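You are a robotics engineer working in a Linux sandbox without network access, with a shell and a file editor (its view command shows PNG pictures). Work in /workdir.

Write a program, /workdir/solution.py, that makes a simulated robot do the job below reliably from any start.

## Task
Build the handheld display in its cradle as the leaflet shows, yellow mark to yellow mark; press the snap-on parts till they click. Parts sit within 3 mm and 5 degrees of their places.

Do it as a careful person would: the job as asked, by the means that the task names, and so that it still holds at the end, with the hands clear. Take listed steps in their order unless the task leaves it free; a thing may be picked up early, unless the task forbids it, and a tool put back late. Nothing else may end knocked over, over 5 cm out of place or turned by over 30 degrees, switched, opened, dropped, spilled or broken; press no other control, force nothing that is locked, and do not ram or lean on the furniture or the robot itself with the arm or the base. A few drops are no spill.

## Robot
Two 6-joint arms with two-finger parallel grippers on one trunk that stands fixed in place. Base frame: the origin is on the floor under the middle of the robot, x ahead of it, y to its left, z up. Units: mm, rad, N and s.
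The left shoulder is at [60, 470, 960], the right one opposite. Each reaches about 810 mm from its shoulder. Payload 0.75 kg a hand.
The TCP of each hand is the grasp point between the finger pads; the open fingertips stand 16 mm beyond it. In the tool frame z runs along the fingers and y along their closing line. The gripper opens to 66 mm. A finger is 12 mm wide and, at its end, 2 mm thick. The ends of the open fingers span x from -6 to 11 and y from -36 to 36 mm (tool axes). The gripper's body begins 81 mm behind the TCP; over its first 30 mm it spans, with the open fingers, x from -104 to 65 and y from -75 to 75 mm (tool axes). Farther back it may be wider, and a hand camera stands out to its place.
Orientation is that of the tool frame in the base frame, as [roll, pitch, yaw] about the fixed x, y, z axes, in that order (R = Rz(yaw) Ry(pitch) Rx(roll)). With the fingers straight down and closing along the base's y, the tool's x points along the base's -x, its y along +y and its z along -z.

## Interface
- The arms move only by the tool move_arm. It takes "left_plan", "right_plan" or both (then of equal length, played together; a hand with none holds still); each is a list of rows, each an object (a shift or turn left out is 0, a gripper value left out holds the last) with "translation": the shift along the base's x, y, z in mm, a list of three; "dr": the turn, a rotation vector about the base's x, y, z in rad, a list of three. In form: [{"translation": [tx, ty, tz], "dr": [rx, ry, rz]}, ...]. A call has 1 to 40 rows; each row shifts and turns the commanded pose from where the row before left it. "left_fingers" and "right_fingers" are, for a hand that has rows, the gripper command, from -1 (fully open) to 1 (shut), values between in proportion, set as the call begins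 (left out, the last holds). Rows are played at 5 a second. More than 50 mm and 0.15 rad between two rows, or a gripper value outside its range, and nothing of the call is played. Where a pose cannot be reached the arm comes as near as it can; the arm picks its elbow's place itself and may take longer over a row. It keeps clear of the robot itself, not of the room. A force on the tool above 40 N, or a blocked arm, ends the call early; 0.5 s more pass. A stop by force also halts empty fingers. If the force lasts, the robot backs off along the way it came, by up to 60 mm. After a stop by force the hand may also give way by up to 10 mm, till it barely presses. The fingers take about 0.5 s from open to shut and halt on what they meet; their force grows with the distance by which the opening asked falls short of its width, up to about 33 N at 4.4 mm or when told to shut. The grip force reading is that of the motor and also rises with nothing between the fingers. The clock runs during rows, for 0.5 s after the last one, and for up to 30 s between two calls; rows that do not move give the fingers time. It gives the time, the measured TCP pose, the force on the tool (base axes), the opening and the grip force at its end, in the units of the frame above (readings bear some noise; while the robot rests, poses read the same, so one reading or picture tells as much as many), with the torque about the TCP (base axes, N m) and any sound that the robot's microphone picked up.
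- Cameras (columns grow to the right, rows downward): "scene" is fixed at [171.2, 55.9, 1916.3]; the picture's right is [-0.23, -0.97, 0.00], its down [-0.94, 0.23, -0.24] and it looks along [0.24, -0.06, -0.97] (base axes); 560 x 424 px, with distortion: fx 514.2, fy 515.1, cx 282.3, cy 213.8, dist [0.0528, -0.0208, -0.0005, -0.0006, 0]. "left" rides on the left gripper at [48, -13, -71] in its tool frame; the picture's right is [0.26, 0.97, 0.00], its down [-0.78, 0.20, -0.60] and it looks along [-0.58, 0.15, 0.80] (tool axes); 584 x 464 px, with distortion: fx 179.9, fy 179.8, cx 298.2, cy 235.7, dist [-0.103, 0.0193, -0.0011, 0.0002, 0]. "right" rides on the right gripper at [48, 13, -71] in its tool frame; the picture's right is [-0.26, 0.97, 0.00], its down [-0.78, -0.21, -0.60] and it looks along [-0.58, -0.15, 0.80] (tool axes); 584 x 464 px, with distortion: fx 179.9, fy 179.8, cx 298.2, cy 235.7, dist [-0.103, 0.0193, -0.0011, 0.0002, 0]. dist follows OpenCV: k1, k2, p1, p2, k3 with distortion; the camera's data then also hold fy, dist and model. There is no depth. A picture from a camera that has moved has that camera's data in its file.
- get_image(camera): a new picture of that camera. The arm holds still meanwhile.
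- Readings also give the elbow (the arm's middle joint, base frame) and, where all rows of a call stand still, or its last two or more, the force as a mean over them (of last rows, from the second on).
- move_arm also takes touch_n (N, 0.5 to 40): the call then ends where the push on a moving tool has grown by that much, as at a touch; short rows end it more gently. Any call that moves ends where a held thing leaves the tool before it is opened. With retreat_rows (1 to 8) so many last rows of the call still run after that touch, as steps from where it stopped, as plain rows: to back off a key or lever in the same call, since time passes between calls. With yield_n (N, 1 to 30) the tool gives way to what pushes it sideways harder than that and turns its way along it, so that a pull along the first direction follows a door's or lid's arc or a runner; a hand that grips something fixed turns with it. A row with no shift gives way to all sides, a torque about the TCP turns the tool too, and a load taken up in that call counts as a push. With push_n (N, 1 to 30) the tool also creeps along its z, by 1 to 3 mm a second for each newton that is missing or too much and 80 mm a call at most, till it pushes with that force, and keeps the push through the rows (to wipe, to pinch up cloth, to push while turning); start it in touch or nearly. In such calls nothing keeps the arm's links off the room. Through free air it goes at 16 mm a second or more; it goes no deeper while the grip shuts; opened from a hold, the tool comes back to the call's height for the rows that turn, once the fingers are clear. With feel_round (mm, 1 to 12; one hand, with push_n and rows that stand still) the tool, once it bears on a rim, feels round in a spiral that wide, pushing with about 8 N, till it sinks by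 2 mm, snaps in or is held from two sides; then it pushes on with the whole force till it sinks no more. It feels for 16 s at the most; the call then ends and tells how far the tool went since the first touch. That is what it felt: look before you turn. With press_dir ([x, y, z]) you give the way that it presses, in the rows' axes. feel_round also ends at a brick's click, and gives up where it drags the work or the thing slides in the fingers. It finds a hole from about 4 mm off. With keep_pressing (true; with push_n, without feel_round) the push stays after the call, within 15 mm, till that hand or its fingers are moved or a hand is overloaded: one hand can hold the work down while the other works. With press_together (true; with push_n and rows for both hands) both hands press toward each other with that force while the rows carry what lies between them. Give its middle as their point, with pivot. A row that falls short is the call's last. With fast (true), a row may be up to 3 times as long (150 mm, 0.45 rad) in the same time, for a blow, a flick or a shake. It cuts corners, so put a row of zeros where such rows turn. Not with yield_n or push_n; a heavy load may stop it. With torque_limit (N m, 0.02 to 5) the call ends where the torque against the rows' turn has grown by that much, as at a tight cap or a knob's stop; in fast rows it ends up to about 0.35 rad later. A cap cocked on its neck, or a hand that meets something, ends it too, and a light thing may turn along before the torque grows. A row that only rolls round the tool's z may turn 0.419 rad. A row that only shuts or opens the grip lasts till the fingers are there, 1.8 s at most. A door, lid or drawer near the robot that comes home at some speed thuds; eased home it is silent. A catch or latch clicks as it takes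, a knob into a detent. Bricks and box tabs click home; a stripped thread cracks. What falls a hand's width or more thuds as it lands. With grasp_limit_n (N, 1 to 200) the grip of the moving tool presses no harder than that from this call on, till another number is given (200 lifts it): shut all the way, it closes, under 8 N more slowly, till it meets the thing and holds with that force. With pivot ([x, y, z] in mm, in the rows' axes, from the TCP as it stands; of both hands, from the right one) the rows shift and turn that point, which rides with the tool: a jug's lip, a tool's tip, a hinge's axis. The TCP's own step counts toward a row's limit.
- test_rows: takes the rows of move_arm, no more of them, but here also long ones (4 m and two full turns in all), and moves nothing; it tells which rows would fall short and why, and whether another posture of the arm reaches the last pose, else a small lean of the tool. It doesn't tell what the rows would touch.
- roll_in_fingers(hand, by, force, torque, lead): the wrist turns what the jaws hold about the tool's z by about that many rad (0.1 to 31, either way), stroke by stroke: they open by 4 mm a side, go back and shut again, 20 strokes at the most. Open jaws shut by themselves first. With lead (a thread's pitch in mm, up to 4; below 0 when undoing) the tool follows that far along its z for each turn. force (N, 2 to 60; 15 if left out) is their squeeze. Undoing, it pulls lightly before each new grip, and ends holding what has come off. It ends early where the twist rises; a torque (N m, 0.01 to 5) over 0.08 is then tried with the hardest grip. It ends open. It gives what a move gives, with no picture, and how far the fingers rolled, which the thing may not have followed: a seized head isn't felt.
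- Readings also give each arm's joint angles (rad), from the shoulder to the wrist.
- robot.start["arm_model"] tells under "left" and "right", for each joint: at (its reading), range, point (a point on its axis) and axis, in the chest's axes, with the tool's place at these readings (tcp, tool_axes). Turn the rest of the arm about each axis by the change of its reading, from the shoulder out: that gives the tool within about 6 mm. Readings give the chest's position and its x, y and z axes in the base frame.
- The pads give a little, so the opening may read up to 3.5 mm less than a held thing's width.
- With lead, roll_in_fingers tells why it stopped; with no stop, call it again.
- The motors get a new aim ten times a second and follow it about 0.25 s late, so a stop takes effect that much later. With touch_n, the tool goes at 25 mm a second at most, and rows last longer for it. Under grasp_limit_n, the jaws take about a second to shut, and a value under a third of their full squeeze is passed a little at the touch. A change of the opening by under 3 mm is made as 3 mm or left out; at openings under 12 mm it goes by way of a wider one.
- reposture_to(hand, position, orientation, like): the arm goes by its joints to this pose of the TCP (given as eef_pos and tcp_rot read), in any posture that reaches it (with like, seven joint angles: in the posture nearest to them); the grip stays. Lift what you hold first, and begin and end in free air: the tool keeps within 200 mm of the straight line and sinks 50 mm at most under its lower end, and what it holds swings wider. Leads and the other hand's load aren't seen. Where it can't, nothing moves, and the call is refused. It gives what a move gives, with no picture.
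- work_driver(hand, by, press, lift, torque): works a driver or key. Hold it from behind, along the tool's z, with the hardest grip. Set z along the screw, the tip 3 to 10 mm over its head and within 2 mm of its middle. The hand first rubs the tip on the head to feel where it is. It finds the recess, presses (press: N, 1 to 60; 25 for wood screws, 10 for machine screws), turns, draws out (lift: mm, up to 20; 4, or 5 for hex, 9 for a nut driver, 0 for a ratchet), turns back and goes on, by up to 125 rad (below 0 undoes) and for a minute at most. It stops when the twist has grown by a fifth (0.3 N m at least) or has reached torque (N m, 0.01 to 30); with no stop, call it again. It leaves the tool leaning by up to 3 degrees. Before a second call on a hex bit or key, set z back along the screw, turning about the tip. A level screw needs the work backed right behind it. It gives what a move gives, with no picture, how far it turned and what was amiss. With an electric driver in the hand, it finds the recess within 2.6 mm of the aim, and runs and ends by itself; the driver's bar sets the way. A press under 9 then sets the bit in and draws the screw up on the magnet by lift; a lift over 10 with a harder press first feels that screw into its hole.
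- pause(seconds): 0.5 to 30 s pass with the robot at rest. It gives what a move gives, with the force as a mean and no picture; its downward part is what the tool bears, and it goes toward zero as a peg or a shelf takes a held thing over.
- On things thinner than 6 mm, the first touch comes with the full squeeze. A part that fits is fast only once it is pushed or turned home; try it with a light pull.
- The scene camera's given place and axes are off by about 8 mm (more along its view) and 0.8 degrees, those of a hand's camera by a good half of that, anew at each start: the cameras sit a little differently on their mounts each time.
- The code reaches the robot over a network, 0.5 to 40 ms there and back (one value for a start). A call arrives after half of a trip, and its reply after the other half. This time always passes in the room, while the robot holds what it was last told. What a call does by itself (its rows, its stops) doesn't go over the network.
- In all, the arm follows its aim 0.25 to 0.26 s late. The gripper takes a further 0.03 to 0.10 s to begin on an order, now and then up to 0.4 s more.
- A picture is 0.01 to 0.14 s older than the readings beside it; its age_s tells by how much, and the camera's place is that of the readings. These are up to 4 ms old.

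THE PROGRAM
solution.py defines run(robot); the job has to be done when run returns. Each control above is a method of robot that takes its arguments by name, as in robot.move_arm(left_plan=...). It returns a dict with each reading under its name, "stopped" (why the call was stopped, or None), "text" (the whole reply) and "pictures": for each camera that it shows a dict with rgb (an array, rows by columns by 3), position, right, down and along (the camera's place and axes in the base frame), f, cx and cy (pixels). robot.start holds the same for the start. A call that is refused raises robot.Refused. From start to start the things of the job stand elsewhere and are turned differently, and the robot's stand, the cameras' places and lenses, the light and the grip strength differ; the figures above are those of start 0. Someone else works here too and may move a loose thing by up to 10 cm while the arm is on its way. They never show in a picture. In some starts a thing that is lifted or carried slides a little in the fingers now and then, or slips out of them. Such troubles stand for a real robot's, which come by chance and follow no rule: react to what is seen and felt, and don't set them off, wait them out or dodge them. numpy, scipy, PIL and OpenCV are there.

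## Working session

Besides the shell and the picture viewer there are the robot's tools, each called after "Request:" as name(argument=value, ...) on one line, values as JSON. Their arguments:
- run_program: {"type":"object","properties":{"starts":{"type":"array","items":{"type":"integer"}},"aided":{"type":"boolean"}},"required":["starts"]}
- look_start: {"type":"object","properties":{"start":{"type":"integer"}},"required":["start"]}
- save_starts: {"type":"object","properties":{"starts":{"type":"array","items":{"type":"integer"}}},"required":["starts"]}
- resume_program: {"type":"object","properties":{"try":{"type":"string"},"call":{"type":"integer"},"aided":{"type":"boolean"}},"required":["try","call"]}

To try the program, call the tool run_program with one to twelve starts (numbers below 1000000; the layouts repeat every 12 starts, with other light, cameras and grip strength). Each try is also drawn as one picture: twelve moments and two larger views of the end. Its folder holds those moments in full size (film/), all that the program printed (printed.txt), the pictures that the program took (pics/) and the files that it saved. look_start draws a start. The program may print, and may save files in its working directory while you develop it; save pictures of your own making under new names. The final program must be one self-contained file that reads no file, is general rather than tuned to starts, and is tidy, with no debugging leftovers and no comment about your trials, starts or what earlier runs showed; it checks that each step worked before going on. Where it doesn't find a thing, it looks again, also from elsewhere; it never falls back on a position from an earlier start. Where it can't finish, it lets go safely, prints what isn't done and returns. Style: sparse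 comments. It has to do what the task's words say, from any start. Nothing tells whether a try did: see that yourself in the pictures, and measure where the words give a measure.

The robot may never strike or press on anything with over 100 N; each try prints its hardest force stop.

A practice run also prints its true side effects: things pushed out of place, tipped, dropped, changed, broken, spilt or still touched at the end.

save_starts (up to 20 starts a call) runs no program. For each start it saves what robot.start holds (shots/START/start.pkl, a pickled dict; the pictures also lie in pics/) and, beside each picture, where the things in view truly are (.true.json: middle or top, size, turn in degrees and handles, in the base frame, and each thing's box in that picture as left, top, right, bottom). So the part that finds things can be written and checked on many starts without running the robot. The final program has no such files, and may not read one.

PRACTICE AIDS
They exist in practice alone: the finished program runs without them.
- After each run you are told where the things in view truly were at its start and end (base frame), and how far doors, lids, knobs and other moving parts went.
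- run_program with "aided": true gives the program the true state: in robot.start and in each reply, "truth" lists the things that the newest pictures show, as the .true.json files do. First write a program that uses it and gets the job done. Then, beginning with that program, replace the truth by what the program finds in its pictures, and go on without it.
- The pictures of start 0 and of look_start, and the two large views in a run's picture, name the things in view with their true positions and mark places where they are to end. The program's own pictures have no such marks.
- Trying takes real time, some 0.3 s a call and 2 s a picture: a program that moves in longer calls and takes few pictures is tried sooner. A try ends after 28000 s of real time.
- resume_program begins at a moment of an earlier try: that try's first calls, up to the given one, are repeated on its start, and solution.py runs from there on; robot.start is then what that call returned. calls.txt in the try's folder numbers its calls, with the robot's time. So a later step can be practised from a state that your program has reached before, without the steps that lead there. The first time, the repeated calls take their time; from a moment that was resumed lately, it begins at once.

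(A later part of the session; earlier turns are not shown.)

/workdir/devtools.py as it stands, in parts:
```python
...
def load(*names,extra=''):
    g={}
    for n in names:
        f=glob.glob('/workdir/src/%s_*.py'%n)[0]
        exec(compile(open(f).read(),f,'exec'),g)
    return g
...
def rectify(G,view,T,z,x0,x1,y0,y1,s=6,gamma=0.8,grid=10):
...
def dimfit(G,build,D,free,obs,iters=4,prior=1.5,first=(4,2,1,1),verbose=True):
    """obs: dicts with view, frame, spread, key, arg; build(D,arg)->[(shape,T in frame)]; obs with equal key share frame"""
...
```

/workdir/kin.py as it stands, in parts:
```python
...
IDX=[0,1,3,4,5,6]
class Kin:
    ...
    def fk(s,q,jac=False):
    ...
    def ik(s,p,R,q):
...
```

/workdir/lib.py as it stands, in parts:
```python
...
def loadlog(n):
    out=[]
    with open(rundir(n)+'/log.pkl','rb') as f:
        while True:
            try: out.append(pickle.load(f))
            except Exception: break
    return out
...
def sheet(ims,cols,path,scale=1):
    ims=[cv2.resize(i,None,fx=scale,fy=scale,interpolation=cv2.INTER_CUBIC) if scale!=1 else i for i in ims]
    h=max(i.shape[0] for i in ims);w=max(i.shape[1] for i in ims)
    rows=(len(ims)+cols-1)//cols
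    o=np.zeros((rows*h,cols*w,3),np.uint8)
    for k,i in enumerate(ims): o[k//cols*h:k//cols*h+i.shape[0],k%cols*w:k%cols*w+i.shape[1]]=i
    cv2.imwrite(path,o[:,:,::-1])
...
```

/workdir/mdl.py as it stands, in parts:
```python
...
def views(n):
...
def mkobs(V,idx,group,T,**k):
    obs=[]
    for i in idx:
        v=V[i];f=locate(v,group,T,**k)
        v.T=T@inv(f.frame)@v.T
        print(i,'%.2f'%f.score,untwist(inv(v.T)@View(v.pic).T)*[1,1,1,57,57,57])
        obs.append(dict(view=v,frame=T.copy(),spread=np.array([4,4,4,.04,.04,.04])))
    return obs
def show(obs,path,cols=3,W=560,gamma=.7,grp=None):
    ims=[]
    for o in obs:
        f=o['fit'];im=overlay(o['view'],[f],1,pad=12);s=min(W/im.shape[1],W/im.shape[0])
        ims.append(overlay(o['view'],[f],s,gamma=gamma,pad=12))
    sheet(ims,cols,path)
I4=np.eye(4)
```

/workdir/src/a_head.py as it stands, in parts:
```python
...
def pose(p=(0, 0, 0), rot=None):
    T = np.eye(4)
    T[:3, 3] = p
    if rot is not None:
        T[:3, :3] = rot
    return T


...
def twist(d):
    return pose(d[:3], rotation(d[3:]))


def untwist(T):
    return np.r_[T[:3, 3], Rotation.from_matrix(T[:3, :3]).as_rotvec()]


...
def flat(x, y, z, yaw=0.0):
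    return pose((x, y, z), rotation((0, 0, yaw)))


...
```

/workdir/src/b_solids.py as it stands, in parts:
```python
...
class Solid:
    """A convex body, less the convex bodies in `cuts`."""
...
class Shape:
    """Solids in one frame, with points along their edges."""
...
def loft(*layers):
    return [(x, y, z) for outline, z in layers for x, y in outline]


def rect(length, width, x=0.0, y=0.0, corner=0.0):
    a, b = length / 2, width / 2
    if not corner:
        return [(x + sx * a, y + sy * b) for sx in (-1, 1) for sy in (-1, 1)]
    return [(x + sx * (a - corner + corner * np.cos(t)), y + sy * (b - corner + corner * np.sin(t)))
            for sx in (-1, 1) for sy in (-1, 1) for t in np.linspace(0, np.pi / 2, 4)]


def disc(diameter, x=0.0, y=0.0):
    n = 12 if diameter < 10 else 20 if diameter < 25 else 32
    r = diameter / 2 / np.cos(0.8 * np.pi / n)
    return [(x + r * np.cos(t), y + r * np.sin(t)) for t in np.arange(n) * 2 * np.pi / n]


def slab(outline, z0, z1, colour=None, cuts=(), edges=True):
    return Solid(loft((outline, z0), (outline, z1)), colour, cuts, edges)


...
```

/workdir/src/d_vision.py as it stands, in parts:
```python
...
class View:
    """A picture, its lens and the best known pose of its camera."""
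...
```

View /workdir/tmp/b.png

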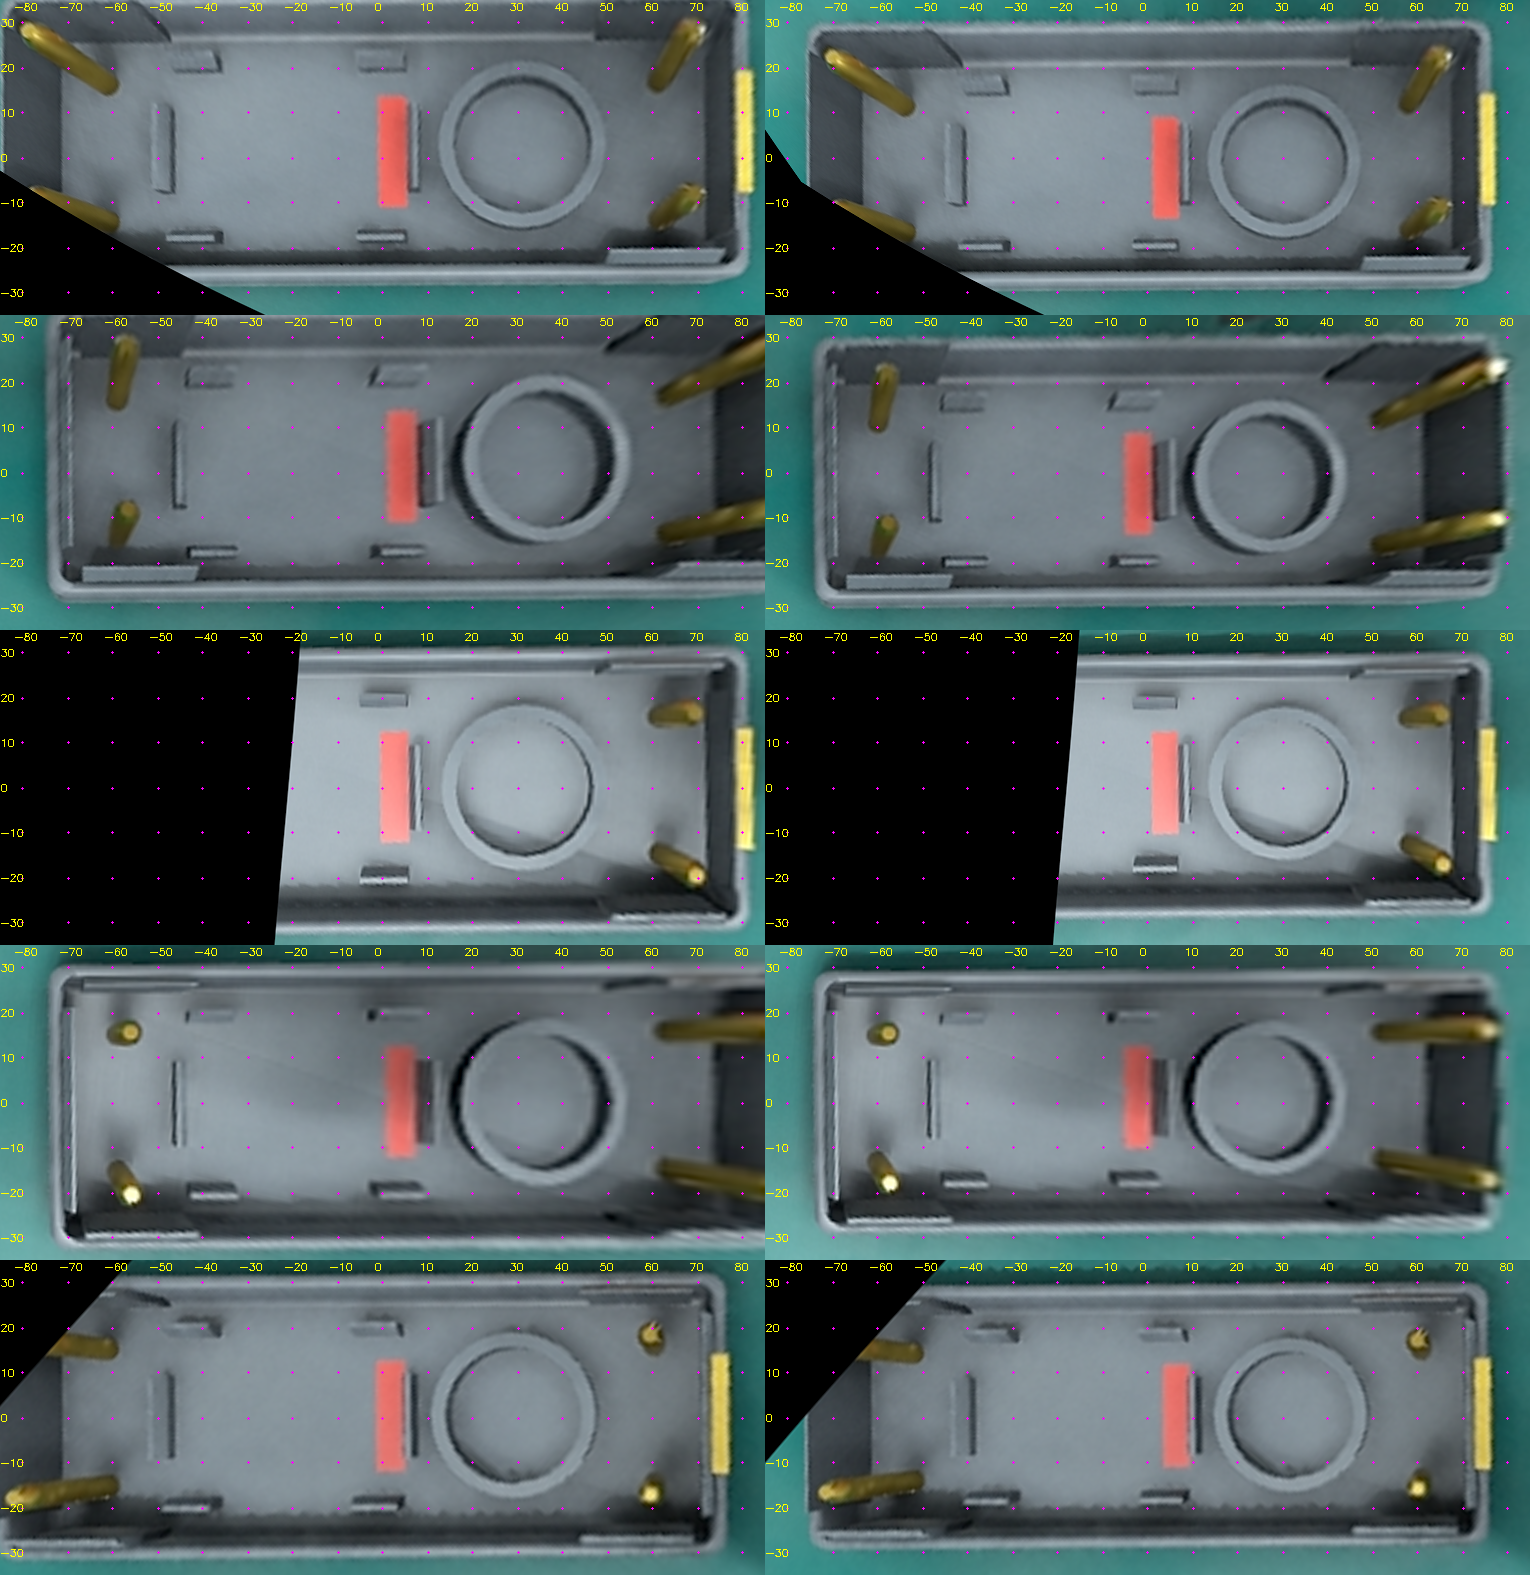

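```bash
cd /workdir && cat > m_shell.py <<'E'
from mdl import *
def build(D,arg=None):
    g=(105,113,122);dk=(70,76,85)
    L,W,H,fl=D['L'],D['W'],D['H'],D['fl']
    body=slab(rect(L,W,corner=4),D['z0'],H,g,cuts=[slab(rect(L-2*D['t'],W-2*D['t'],corner=1.5),fl,40,g)])
    ring=slab(disc(D['ro'],D['rx']),fl,D['rh'],(95,105,115),cuts=[slab(disc(D['ri'],D['rx']),fl-1,40,dk)])
    red=slab(rect(D['mw'],D['ml'],D['mx']),fl,fl+.1,(240,70,70))
    yel=slab(rect(D['yw'],D['yl'],D['yx']),D['y0'],D['yz'],(230,200,50))
    posts=[Solid(loft((disc(D['pd'],x,y),fl),(disc(D['pd'],x,y),D['pz']),(disc(D['pt'],x,y),D['ph'])),(105,90,25)) for x in(D['px1'],D['px2']) for y in(D['py'],-D['py'])]
    ribs=[slab(rect(D['bt'],D['bl'],x),fl,D['bh'],g) for x in(D['bx1'],D['bx2'])]+[slab(rect(D['sl'],D['bt'],x,y),fl,D['bh'],g) for x in(D['sx1'],D['sx2']) for y in(D['sy'],-D['sy'])]
    lips=[slab(rect(D['lt'],D['el'],s*D['ex']),fl,D['lh'],dk) for s in(-1,1)]+[slab(rect(D['ll'],D['lt'],s*D['lx'],t*D['ly']),fl,D['lh'],dk) for s in(-1,1) for t in(-1,1)]
    return [(Shape([body,ring,red,yel]+posts+ribs+lips),I4)]
D=dict(L=150,W=58,H=12,z0=1,t=2.5,fl=3,ro=35,ri=29.5,rx=31,rh=6,mw=6,ml=24,mx=3,yw=3,yl=24,yx=74,y0=8,yz=12.5,pd=5,pz=21,pt=3,ph=24,px1=61,px2=-61,py=15,
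 bt=1.6,bl=18,bx1=7.5,bx2=-46.5,bh=6,sl=10,sx1=0.5,sx2=-39.5,sy=19,lt=1.6,el=44,ex=71,lh=15,ll=23,lx=58,ly=25)
V=views(8)
T=flat(411,-209,740,-76*DEG)
C=pickle.load(open('tmp/cams_cover.pkl','rb'))
for i in C: V[i].T=C[i]
for i in (0,1): V[i].T=V[i].T@inv(twist(np.r_[1,1,2,-1/57,-1/57,5/57]))
obs=mkobs(V,(0,1),build(D),T)+mkobs(V,(7,8,14,15,21,22),build(D),T,sp=(1.5,1.5,1.5,.006,.006,.006),scales=(2,1,1))
D=dimfit(G,build,D,[k for k in D if k not in('L','ph')],obs,10,prior=3,first=(1,1))
show(obs,'tmp/a.png',3)
pickle.dump((D,[(o['view'].pic['n'],inv(o['frame'])@o['view'].T) for o in obs]),open('tmp/shell.pkl','wb'))
for o in obs: print(untwist(inv(T)@o['frame'])*[1,1,1,57,57,57])
E
time python3 m_shell.py
```

```text
0 0.53 [ 3.57  3.23 -0.5  -1.3  -1.63  4.08]
1 0.49 [ 4.8   4.35  4.4   0.01 -1.99  4.28]
7 0.44 [ 1.76  4.54  1.6   1.26 -1.07  4.63]
8 0.46 [ 2.77  4.47  1.78  1.93 -1.18  4.32]
14 0.41 [ 3.94  7.51  1.09  2.98 -2.09  3.21]
15 0.49 [ 3.78  7.29  1.84  3.3  -2.53  2.6 ]
21 0.40 [ 9.77  8.89 -0.3   2.31 -1.95  4.05]
22 0.46 [ 9.67  7.27  0.47  2.16 -2.49  3.82]
scores 0.53 0.49 0.46 0.47 0.41 0.48 0.41 0.49
scores 0.54 0.57 0.59 0.55 0.44 0.52 0.48 0.50
W=57.57(0.23), H=12.81(0.49), z0=1.31(2.38), t=2.97(0.17), fl=3.19(0.48), ro=35.06(0.30), ri=29.43(2.86), rx=30.34(0.25), rh=6.52(0.64), mw=6.21(0.16), ml=24.32(0.31), mx=2.22(0.16), yw=3.02(2.69), yl=24.00(3.00), yx=74.05(1.37), y0=8.00(3.00), yz=14.45(0.83), pd=4.70(0.19), pz=21.55(1.20), pt=2.99(0.39), px1=60.43(0.25), px2=-60.00(0.22), py=15.00(0.12), bt=2.28(0.19), bl=17.70(0.55), bx1=6.99(0.21), bx2=-46.66(0.20), bh=5.27(0.56), sl=9.68(0.40), sx1=0.28(0.29), sx2=-39.97(0.33), sy=18.90(0.13), lt=1.74(0.15), el=44.53(0.90), ex=71.46(0.19), lh=15.21(0.49), ll=23.71(0.52), lx=58.06(0.30), ly=25.09(0.14)
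[ 0.12  0.78 -1.35  1.74 -0.7  -0.57]
[ 0.67  0.05 -0.14  0.97  1.26  0.58]
[ 0.05  0.47 -0.77 -0.24  0.09  0.22]
[ 0.54 -0.01  0.11 -0.26  0.02  0.26]
[ 0.52 -0.5  -2.39 -0.45 -0.31  0.3 ]
[ 0.48  0.09  0.18 -0.63  0.38  0.13]
[ 0.32 -0.2   0.14 -0.94 -0.48  0.18]
[ 0.59  0.02 -0.22 -0.83  0.19  0.11]
real	0m24.219s
user	0m33.089s
sys	0m0.383s
```

View /workdir/tmp/a.png

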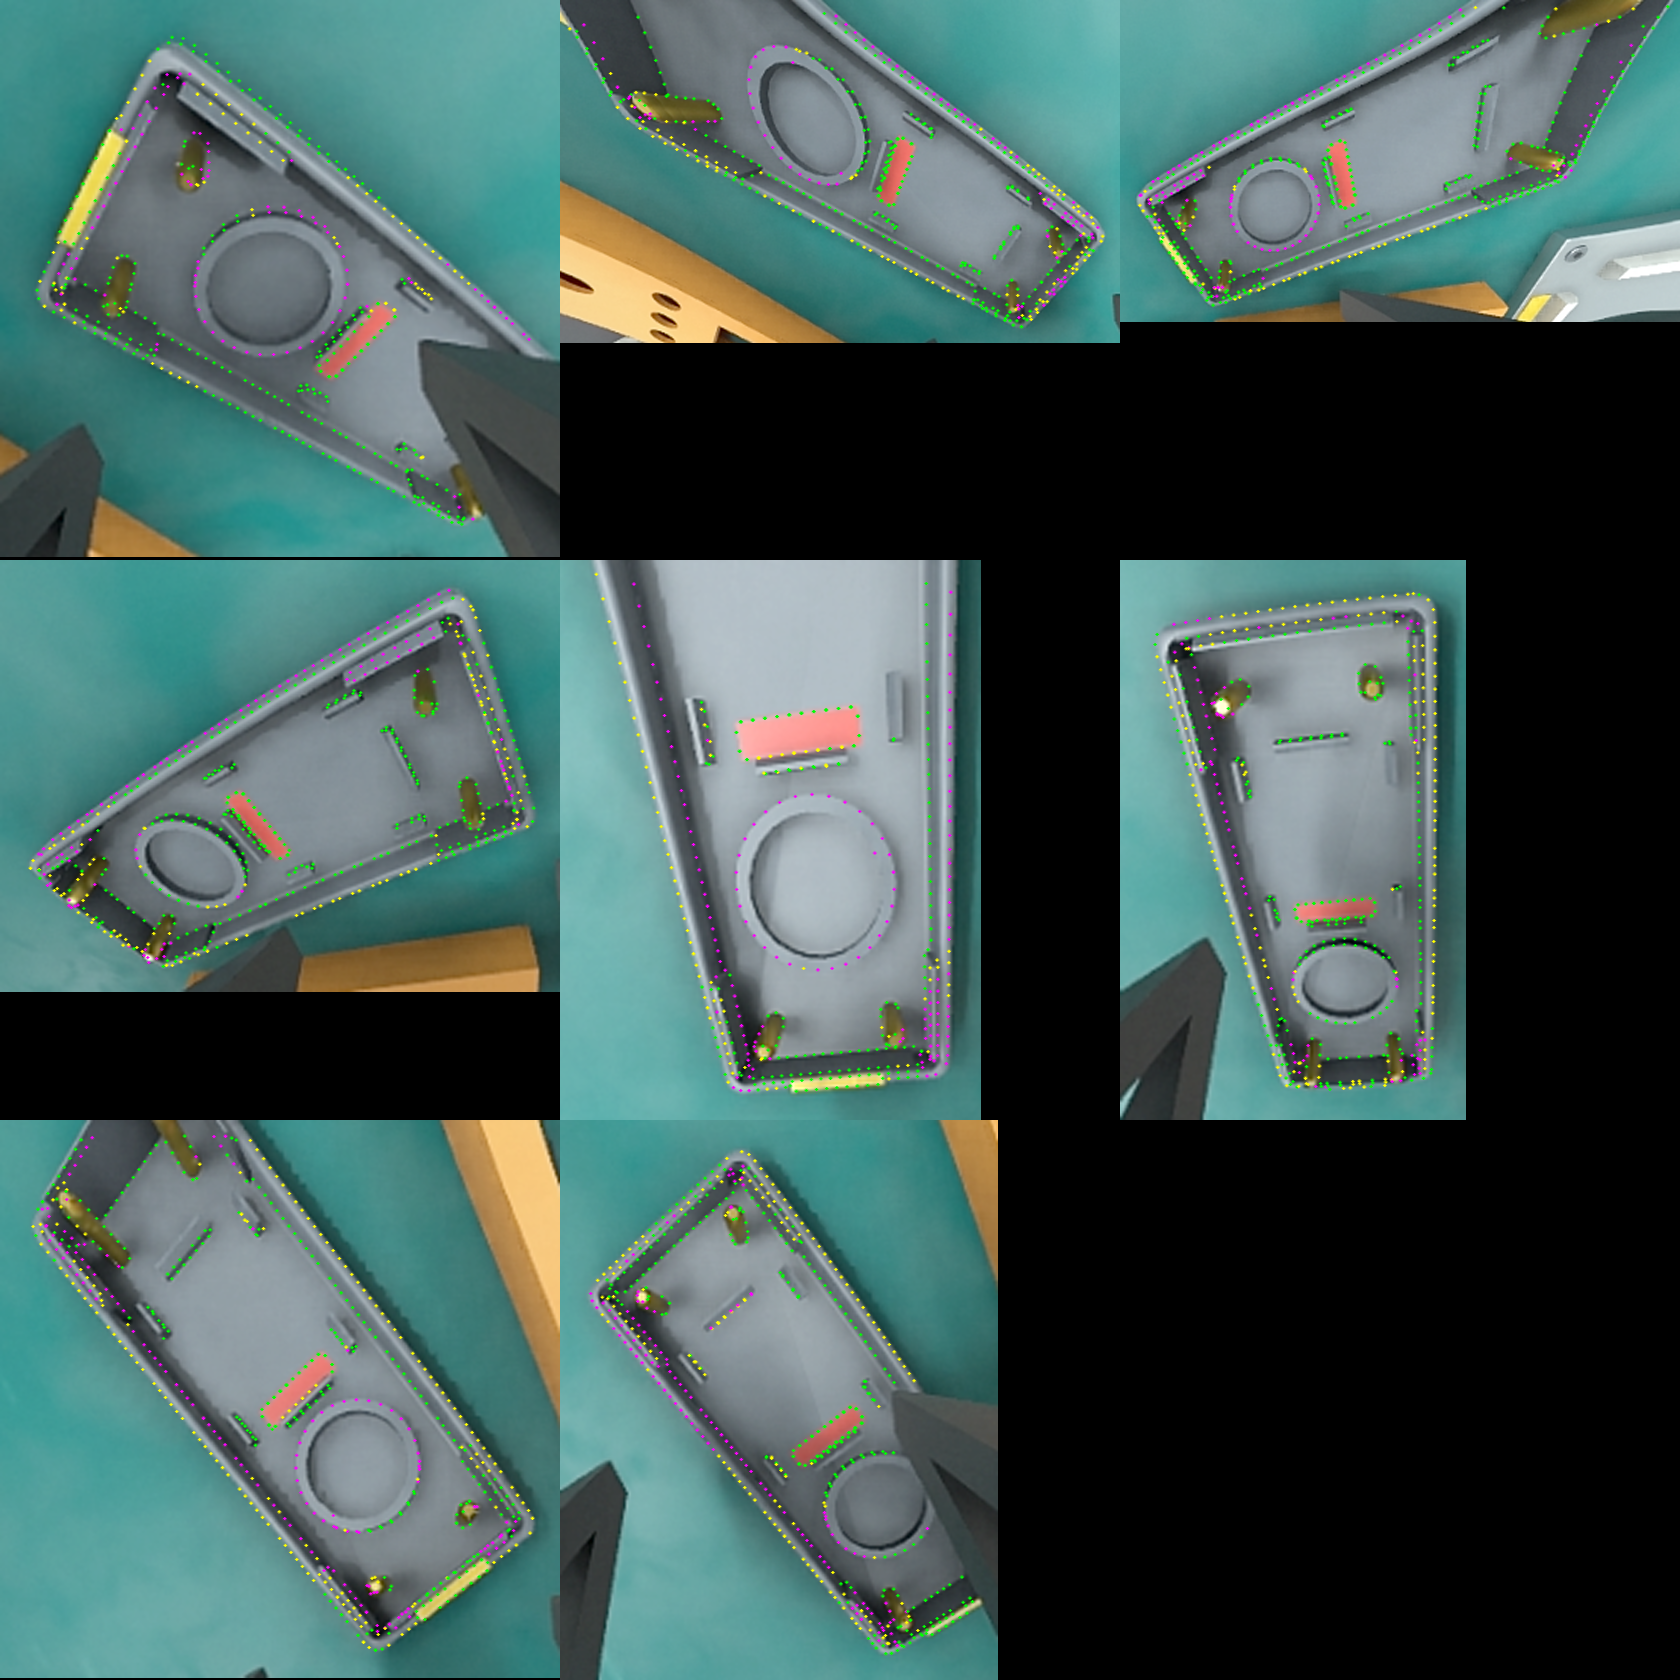

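```bash
cd /workdir && cat > armfit.py <<'E'
from mdl import *
from kin import *
def mount(h):
    s=1 if h=='right' else -1
    return pose((48.3,13*s,-71.1),Rot.from_matrix(np.array([[-.2565*s,.9665,0],[-.775,-.206*s,-.597],[-.577,-.153*s,.802]]).T).as_matrix())
def joints(K,p):
    h=p['hand'];r=p['read'];Tt=View(p).T@inv(mount(h))
    return K.ik(Tt[:3,3],Tt[:3,:3],np.array(r[h+'_joint angles'])[IDX])
def torques(K,q):
    p,R,J=K.fk(q,True);out=np.zeros(6)
    Rr=np.eye(3);t=np.zeros(3);P=[]
    for i in range(6):
        P.append(Rr@K.pt[i]+t)
        r=Rot.from_rotvec(K.ax[i]*(q[i]-K.at[i])).as_matrix();t=Rr@(K.pt[i]-r@K.pt[i])+t;Rr=Rr@r
    M=[(1,.8,P[1]*.3+P[2]*.7),(2,.32,P[2]*.65+P[4]*.35),(3,.4,P[2]*.15+P[4]*.85),(4,.12,P[4]+R[:,2]*45),(5,.6,p-R[:,2]*100+R[:,0]*12)]
    for k,m,c in M:
        for i in range(k+1): out[i]+=np.cross(c-P[i],[0,0,-9.81*m])@J[3:,i]/1000
    return out
if __name__=='__main__':
    V=views(8);st=loadlog(8)[0][4];K=Kin(st,'right')
    C=pickle.load(open('tmp/cams_cover.pkl','rb'))
    Q={i:joints(K,V[i].pic) for i in C};TQ={i:torques(K,Q[i]) for i in C}
    for i in C: print(i,Q[i],TQ[i])
    def model(x,i):
        p,R=K.fk(Q[i]+x[:6]+x[6:12]*TQ[i]+x[24:30]*np.tanh(TQ[i]/.03))
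        return twist(x[18:24])@pose(p,R)@mount('right')@twist(x[12:18])
    for name,s in dict(off=[.04]*6+[1e-9]*6+[4]*3+[.008]*3+[1e-9]*12,flex=[.04]*6+[.01,.01,.01,.03,.03,.03]+[4]*3+[.008]*3+[1e-9]*12,
       flexb=[.04]*6+[.01,.01,.01,.03,.03,.03]+[4]*3+[.008]*3+[1e-9]*6+[.01]*6,all=[.04]*6+[.01,.01,.01,.03,.03,.03]+[4]*3+[.008]*3+[3,3,3,.01,.01,.01]+[.01]*6).items():
        s=np.array(s)
        res=lambda x:np.array([untwist(inv(model(x*s,i))@C[i])*[1,1,1,200,200,200] for i in C])
        r=least_squares(lambda x:np.r_[res(x).ravel()/.4,x],np.zeros(30))
        print(name,np.sqrt((res(r.x)**2).mean(0)));x=r.x*s;print(' off',x[:6]*57.3,'flex',x[6:12]*57.3,'mount',x[12:15],x[15:18]*57.3,'base',x[18:21],x[21:24]*57.3,'bl',x[24:]*57.3)
    print(res(r.x))
E
python3 armfit.py
```

```text
7 [ 0.56  0.46  1.86 -0.18  0.65  0.69] [0.   6.23 2.56 0.02 0.04 0.  ]
8 [ 0.77  0.56  1.69 -0.21  0.76  0.91] [0.   6.83 2.72 0.03 0.03 0.  ]
9 [ 0.42  0.75  1.33 -0.11  0.88  0.47] [0.   7.92 3.06 0.02 0.05 0.  ]
10 [ 0.77  1.05  0.74 -0.15  1.21  0.81] [0.   9.09 3.4  0.04 0.04 0.  ]
14 [0.47 0.49 1.78 0.   0.87 1.68] [ 0.    6.45  2.63 -0.05  0.    0.  ]
15 [0.67 0.57 1.64 0.   0.94 1.89] [ 0.    6.95  2.79 -0.06  0.02  0.  ]
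16 [0.34 0.8  1.2  0.   1.15 1.57] [ 0.    8.16  3.12 -0.06 -0.01  0.  ]
17 [0.69 1.11 0.61 0.   1.43 1.91] [ 0.    9.21  3.43 -0.07  0.02  0.  ]
21 [0.28 0.37 2.09 0.63 0.57 1.6 ] [ 0.    5.53  2.33 -0.16  0.01  0.  ]
22 [0.54 0.41 2.03 0.58 0.5  1.89] [ 0.    5.86  2.45 -0.14  0.09  0.  ]
23 [0.2  0.65 1.57 0.48 0.81 1.72] [ 0.    7.36  2.88 -0.22  0.04  0.  ]
24 [0.59 0.75 1.36 0.36 0.77 2.21] [ 0.    8.05  3.17 -0.17  0.17  0.  ]
off [1.3  0.77 1.05 1.06 1.42 1.02]
 off [ 1.1   0.59 -1.11 -3.69  1.65 -0.67] flex [-0. -0.  0.  0.  0.  0.] mount [-1.73 -3.54 -2.82] [-0.15  0.27  0.19] base [0. 0. 0.] [0. 0. 0.] bl [0. 0. 0. 0. 0. 0.]
flex [1.24 0.79 0.95 0.93 1.56 0.94]
 off [ 1.1   0.04 -0.2  -3.72  1.89 -0.7 ] flex [-0.    0.08 -0.35 -1.25 -0.12 -0.04] mount [-1.44 -3.65 -2.58] [-0.17  0.41  0.29] base [0. 0. 0.] [0. 0. 0.] bl [ 0.  0.  0. -0.  0.  0.]
flexb [1.27 0.78 0.87 0.98 1.43 0.91]
 off [ 1.11 -0.18 -0.06 -3.79  2.33 -0.64] flex [-0.    0.09 -0.39  0.53  1.31 -0.07] mount [-0.73 -4.16 -2.11] [-0.1   0.62  0.44] base [-0. -0.  0.] [-0.  0. -0.] bl [ 0.   -0.01 -0.   -0.34 -0.32 -0.28]
all [0.97 0.58 0.47 0.76 1.11 0.33]
 off [-0.11  0.41 -0.37 -3.    1.67 -1.42] flex [-0.   -0.   -0.02 -0.42  2.31 -0.01] mount [-2.52 -1.52 -4.58] [-0.12  0.36  0.23] base [ 3.12 -2.89 -6.65] [-0.44 -0.5   0.79] bl [-0.    0.03 -0.02  0.01 -0.37 -0.03]
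[[ 0.07  0.08  0.1  -0.05 -0.19  0.04]
 [-0.83  0.49 -0.38 -0.09  0.24  0.07]
 [ 0.23 -0.45  0.86  0.55  0.03  0.18]
 [-0.01 -0.15 -0.88 -0.67 -0.38  0.22]
 [ 0.7   0.26  0.26  0.3  -0.05 -0.42]
 [ 0.07  0.06  0.2  -0.63 -0.41 -0.23]
 [ 1.19 -1.14  0.09 -0.14 -0.11 -0.3 ]
 [ 0.05 -0.03  0.29 -0.36 -0.56  0.05]
 [ 0.63 -0.17  0.4  -0.39 -0.69 -0.32]
 [ 0.43  0.06 -0.25 -0.59 -0.89 -0.07]
 [-2.81  1.41 -0.73  2.24  3.56  0.89]
 [ 0.28 -0.44 -0.01 -0.19 -0.47 -0.06]]
```

```bash
cd /workdir && cat > calib8.py <<'E'
from armfit import *
V=views(8);st=loadlog(8)[0][4]
def calib(h,C):
    K=Kin(st,h);Q={i:joints(K,v.pic) for i,v in enumerate(V) if v.pic['hand']==h};TQ={i:torques(K,Q[i]) for i in Q}
    def model(x,i):
        p,R=K.fk(Q[i]+x[:6]+x[6:12]*TQ[i]+x[24:30]*np.tanh(TQ[i]/.03))
        return twist(x[18:24])@pose(p,R)@mount(h)@twist(x[12:18])
    s=np.array([.04]*6+[.01,.01,.01,.03,.03,.03]+[4]*3+[.008]*3+[3,3,3,.01,.01,.01]+[.01]*6)
    res=lambda x:np.array([untwist(inv(model(x*s,i))@C[i])*[1,1,1,200,200,200] for i in C])
    r=least_squares(lambda x:np.r_[res(x).ravel()/.4,x],np.zeros(30),loss='soft_l1',f_scale=1.5);x=r.x*s
    print(h,np.median(np.abs(res(r.x)),0));print(' off',x[:6]*57.3,'flex',x[6:12]*57.3,'mount',x[12:15],x[15:18]*57.3,'base',x[18:21],x[21:24]*57.3,'bl',x[24:]*57.3)
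    return {i:model(x,i) for i in Q}
if __name__=='__main__':
    C=pickle.load(open('tmp/cams_cover.pkl','rb'));del C[23]
    out=calib('right',C)
    grp=[(Shape([slab(rect(58,40),0,3,(190,230,245))]),flat(558,385,757,-91*DEG)),(Shape([slab(rect(58,40),0,1,(250,250,250))]),flat(561,293,757,-88*DEG)),
     (Shape([slab(rect(137,46),0,1.6,(40,150,70))]),flat(474,340,757,-86*DEG)),(Shape([slab(rect(68,46),0,12,(250,250,250))]),flat(479,196,757,-88*DEG))]
    oth=[(Shape([slab(rect(500,500),0,3,(70,70,74))]),flat(550,290,740))]
    T=flat(520,310,757);grp=[(s,inv(T)@L) for s,L in grp]
    idx=(33,34,35,36,39,40,41,42,44,45,46,47,48,49,50,51)
    obs=mkobs(V,idx,grp,T,others=oth,scales=(6,3,2,1,1))
    C={}
    for i,o in zip(idx,obs):
        o['fit']=Fit(o['view'],[(s,T@L) for s,L in grp],T,[1,1,1,.01,.01,.01],oth,(1,))
        if o['fit'].score>.4:C[i]=o['view'].T
    show(obs,'tmp/a.png',4,420)
    out.update(calib('left',C));pickle.dump(out,open('tmp/cams8.pkl','wb'))
E
time python3 calib8.py
```

```text
right [0.05 0.13 0.14 0.18 0.07 0.08]
 off [ 0.12  0.59 -0.43 -3.27  1.37 -0.97] flex [-0.   -0.01  0.04  0.04 -0.24 -0.01] mount [-2.34 -2.29 -3.81] [-0.25  0.3   0.19] base [ 2.2   0.19 -1.8 ] [-0.12 -0.38  0.85] bl [-0.    0.04 -0.03 -0.03 -0.01 -0.04]
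33 0.76 [ 0.71 -2.02  8.87 -2.64 -0.63 -3.73]
34 0.74 [ 1.13 -4.05  9.05 -3.17  0.   -3.25]
35 0.66 [-1.66 -1.58  8.25 -2.36 -1.07 -3.99]
36 0.75 [-0.42 -0.93 10.2  -2.01 -1.28 -3.48]
39 0.63 [ 0.95  1.01  9.46  1.2  -1.45 -4.43]
40 0.68 [ 2.07  0.1  10.71  0.39 -1.41 -4.59]
41 0.62 [-0.12  1.11  8.9   1.84 -1.56 -4.26]
42 0.64 [-0.73 -3.04 14.47  2.36 -1.18 -2.02]
44 0.67 [-1.58  4.25  9.95  3.81  0.31 -2.32]
45 0.72 [ 0.6   3.17 12.12  3.38 -0.93 -3.35]
46 0.75 [-1.33  4.54  8.94  4.42  0.52 -1.66]
47 0.68 [-1.64  4.93  9.34  4.39 -0.12 -1.12]
48 0.71 [-9.32  6.67  7.04  3.08  0.87 -2.84]
49 0.68 [-5.46  6.58  8.33  2.81 -0.66 -3.88]
50 0.65 [-8.18  6.1   5.85  3.21  1.29 -2.61]
51 0.67 [-7.13  6.98  5.76  3.81  1.   -2.27]
left [0.83 0.31 0.35 0.41 0.79 0.28]
 off [-0.53  1.43 -1.36 -3.57  1.53  0.5 ] flex [ 0.   -0.1   0.4   0.14  1.84  0.  ] mount [  0.79   0.49 -10.84] [-0.1   0.67  0.36] base [ 3.01  0.06 -2.79] [ 0.27 -0.67 -1.22] bl [-0.    0.08 -0.08 -0.03 -0.19  0.  ]
real	0m8.558s
user	0m9.796s
sys	0m0.547s
```

View /workdir/tmp/a.png

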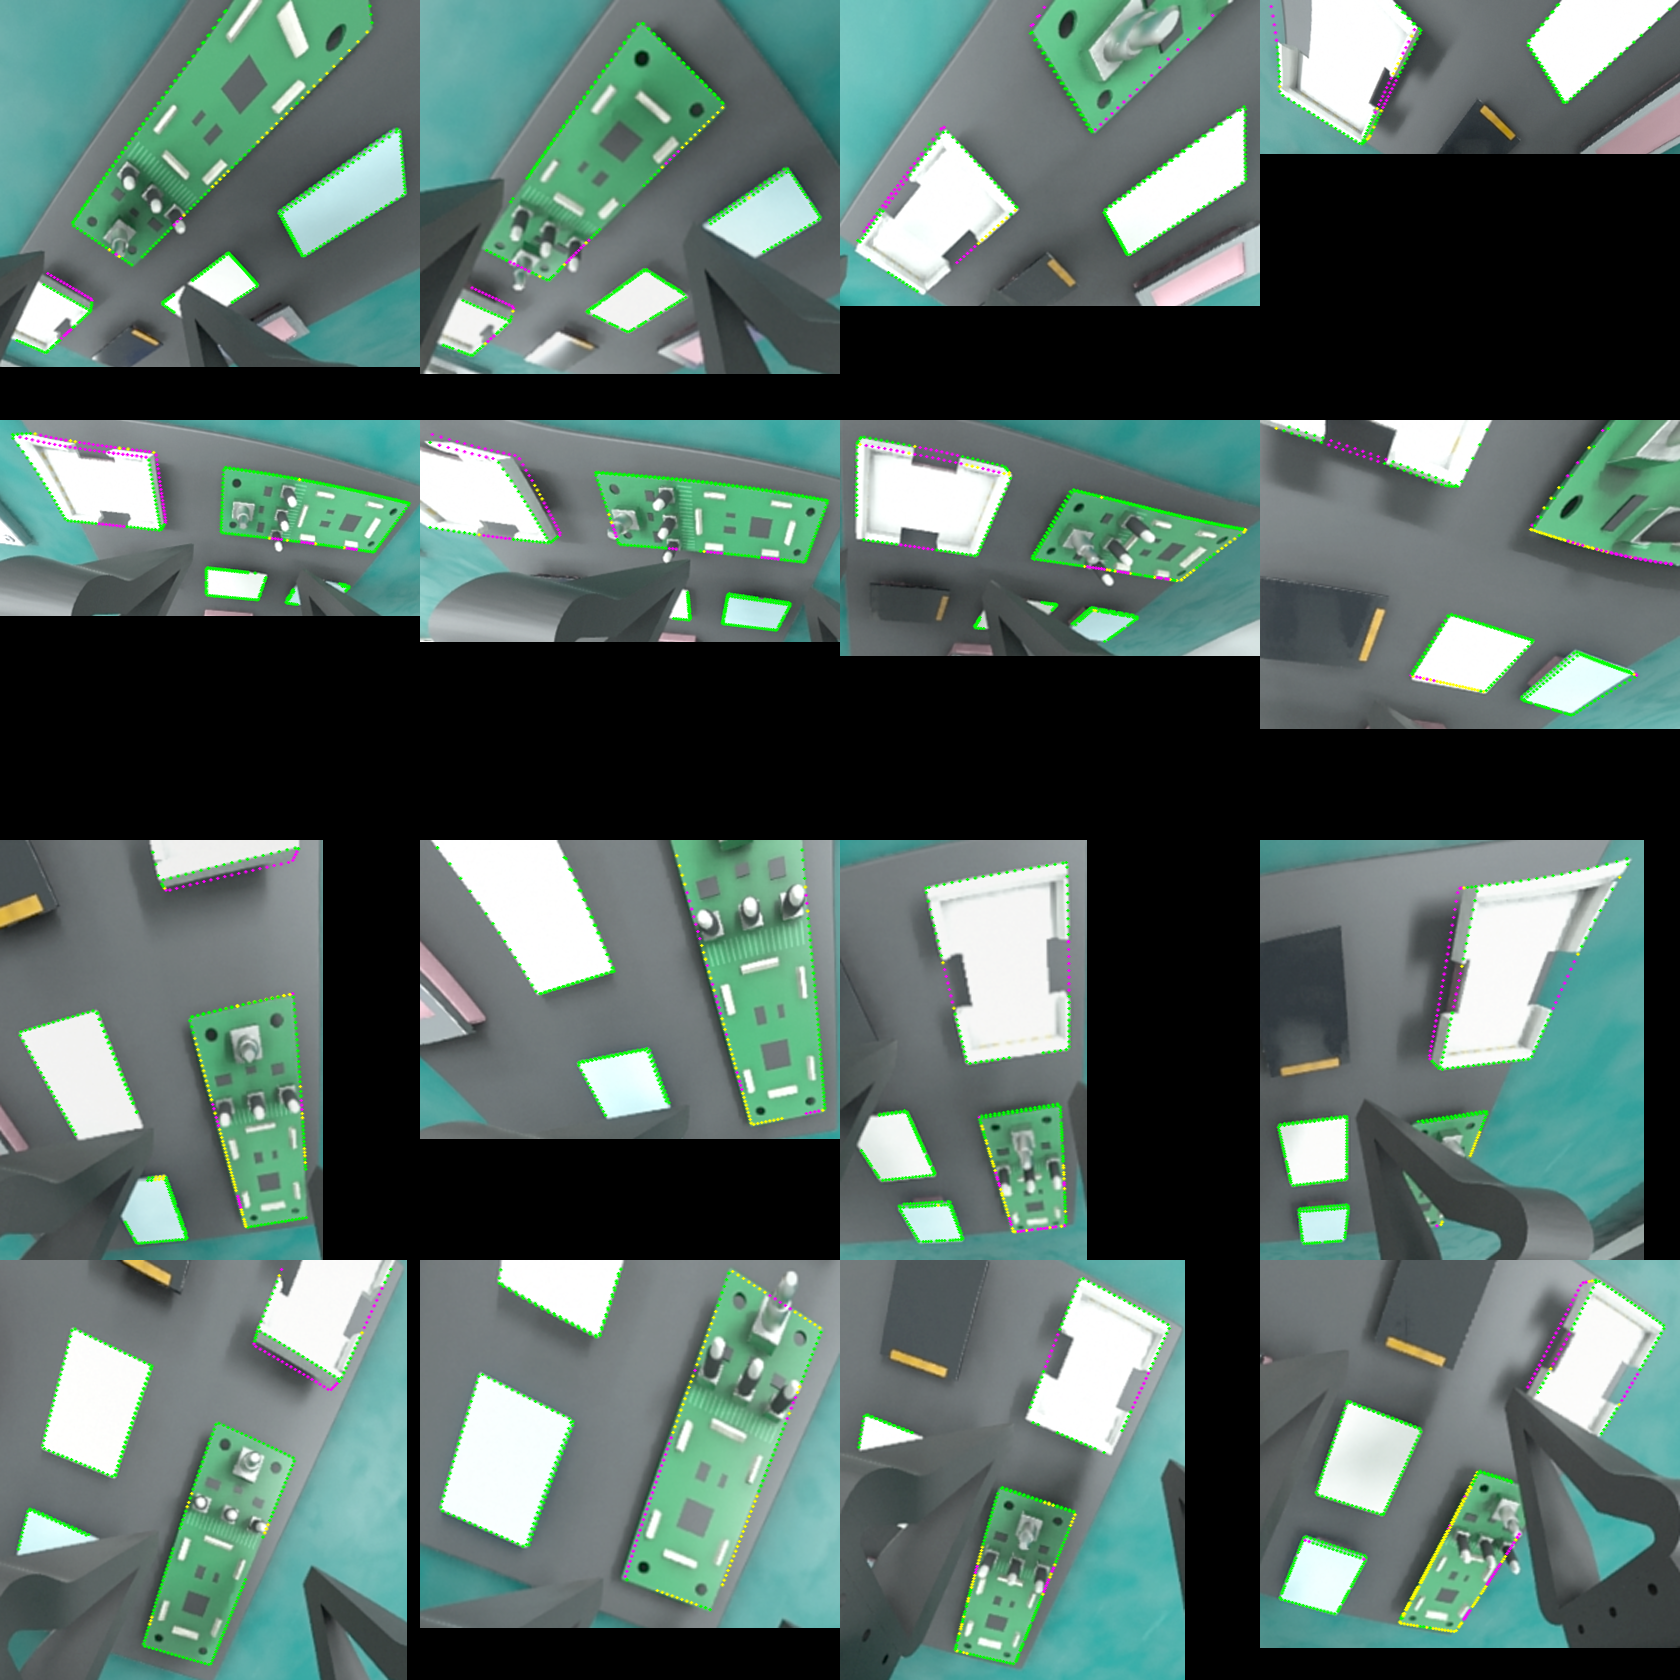

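```bash
cd /workdir && cat >> mdl.py <<'E'
def views8():
    V=views(8)
    for i,T in pickle.load(open('tmp/cams8.pkl','rb')).items(): V[i].T=T
    return V
E
cat > r1.py <<'E'
from mdl import *
V=views8()
T=flat(500,-20,740,-90*DEG)
sheet([rectify(G,V[i],T,z,-130,130,-75,75,3.2) for i in (3,10,17,24,38,53) for z in (6,)],2,'tmp/a.png')
T=flat(474,340,757,-86*DEG)
sheet([rectify(G,V[i],T,z,-75,75,-30,30,5.5) for i in (33,34,39,40,44,45,48,49) for z in (1.6,)],2,'tmp/b.png')
E
python3 r1.py
```

```text
(no output)
```

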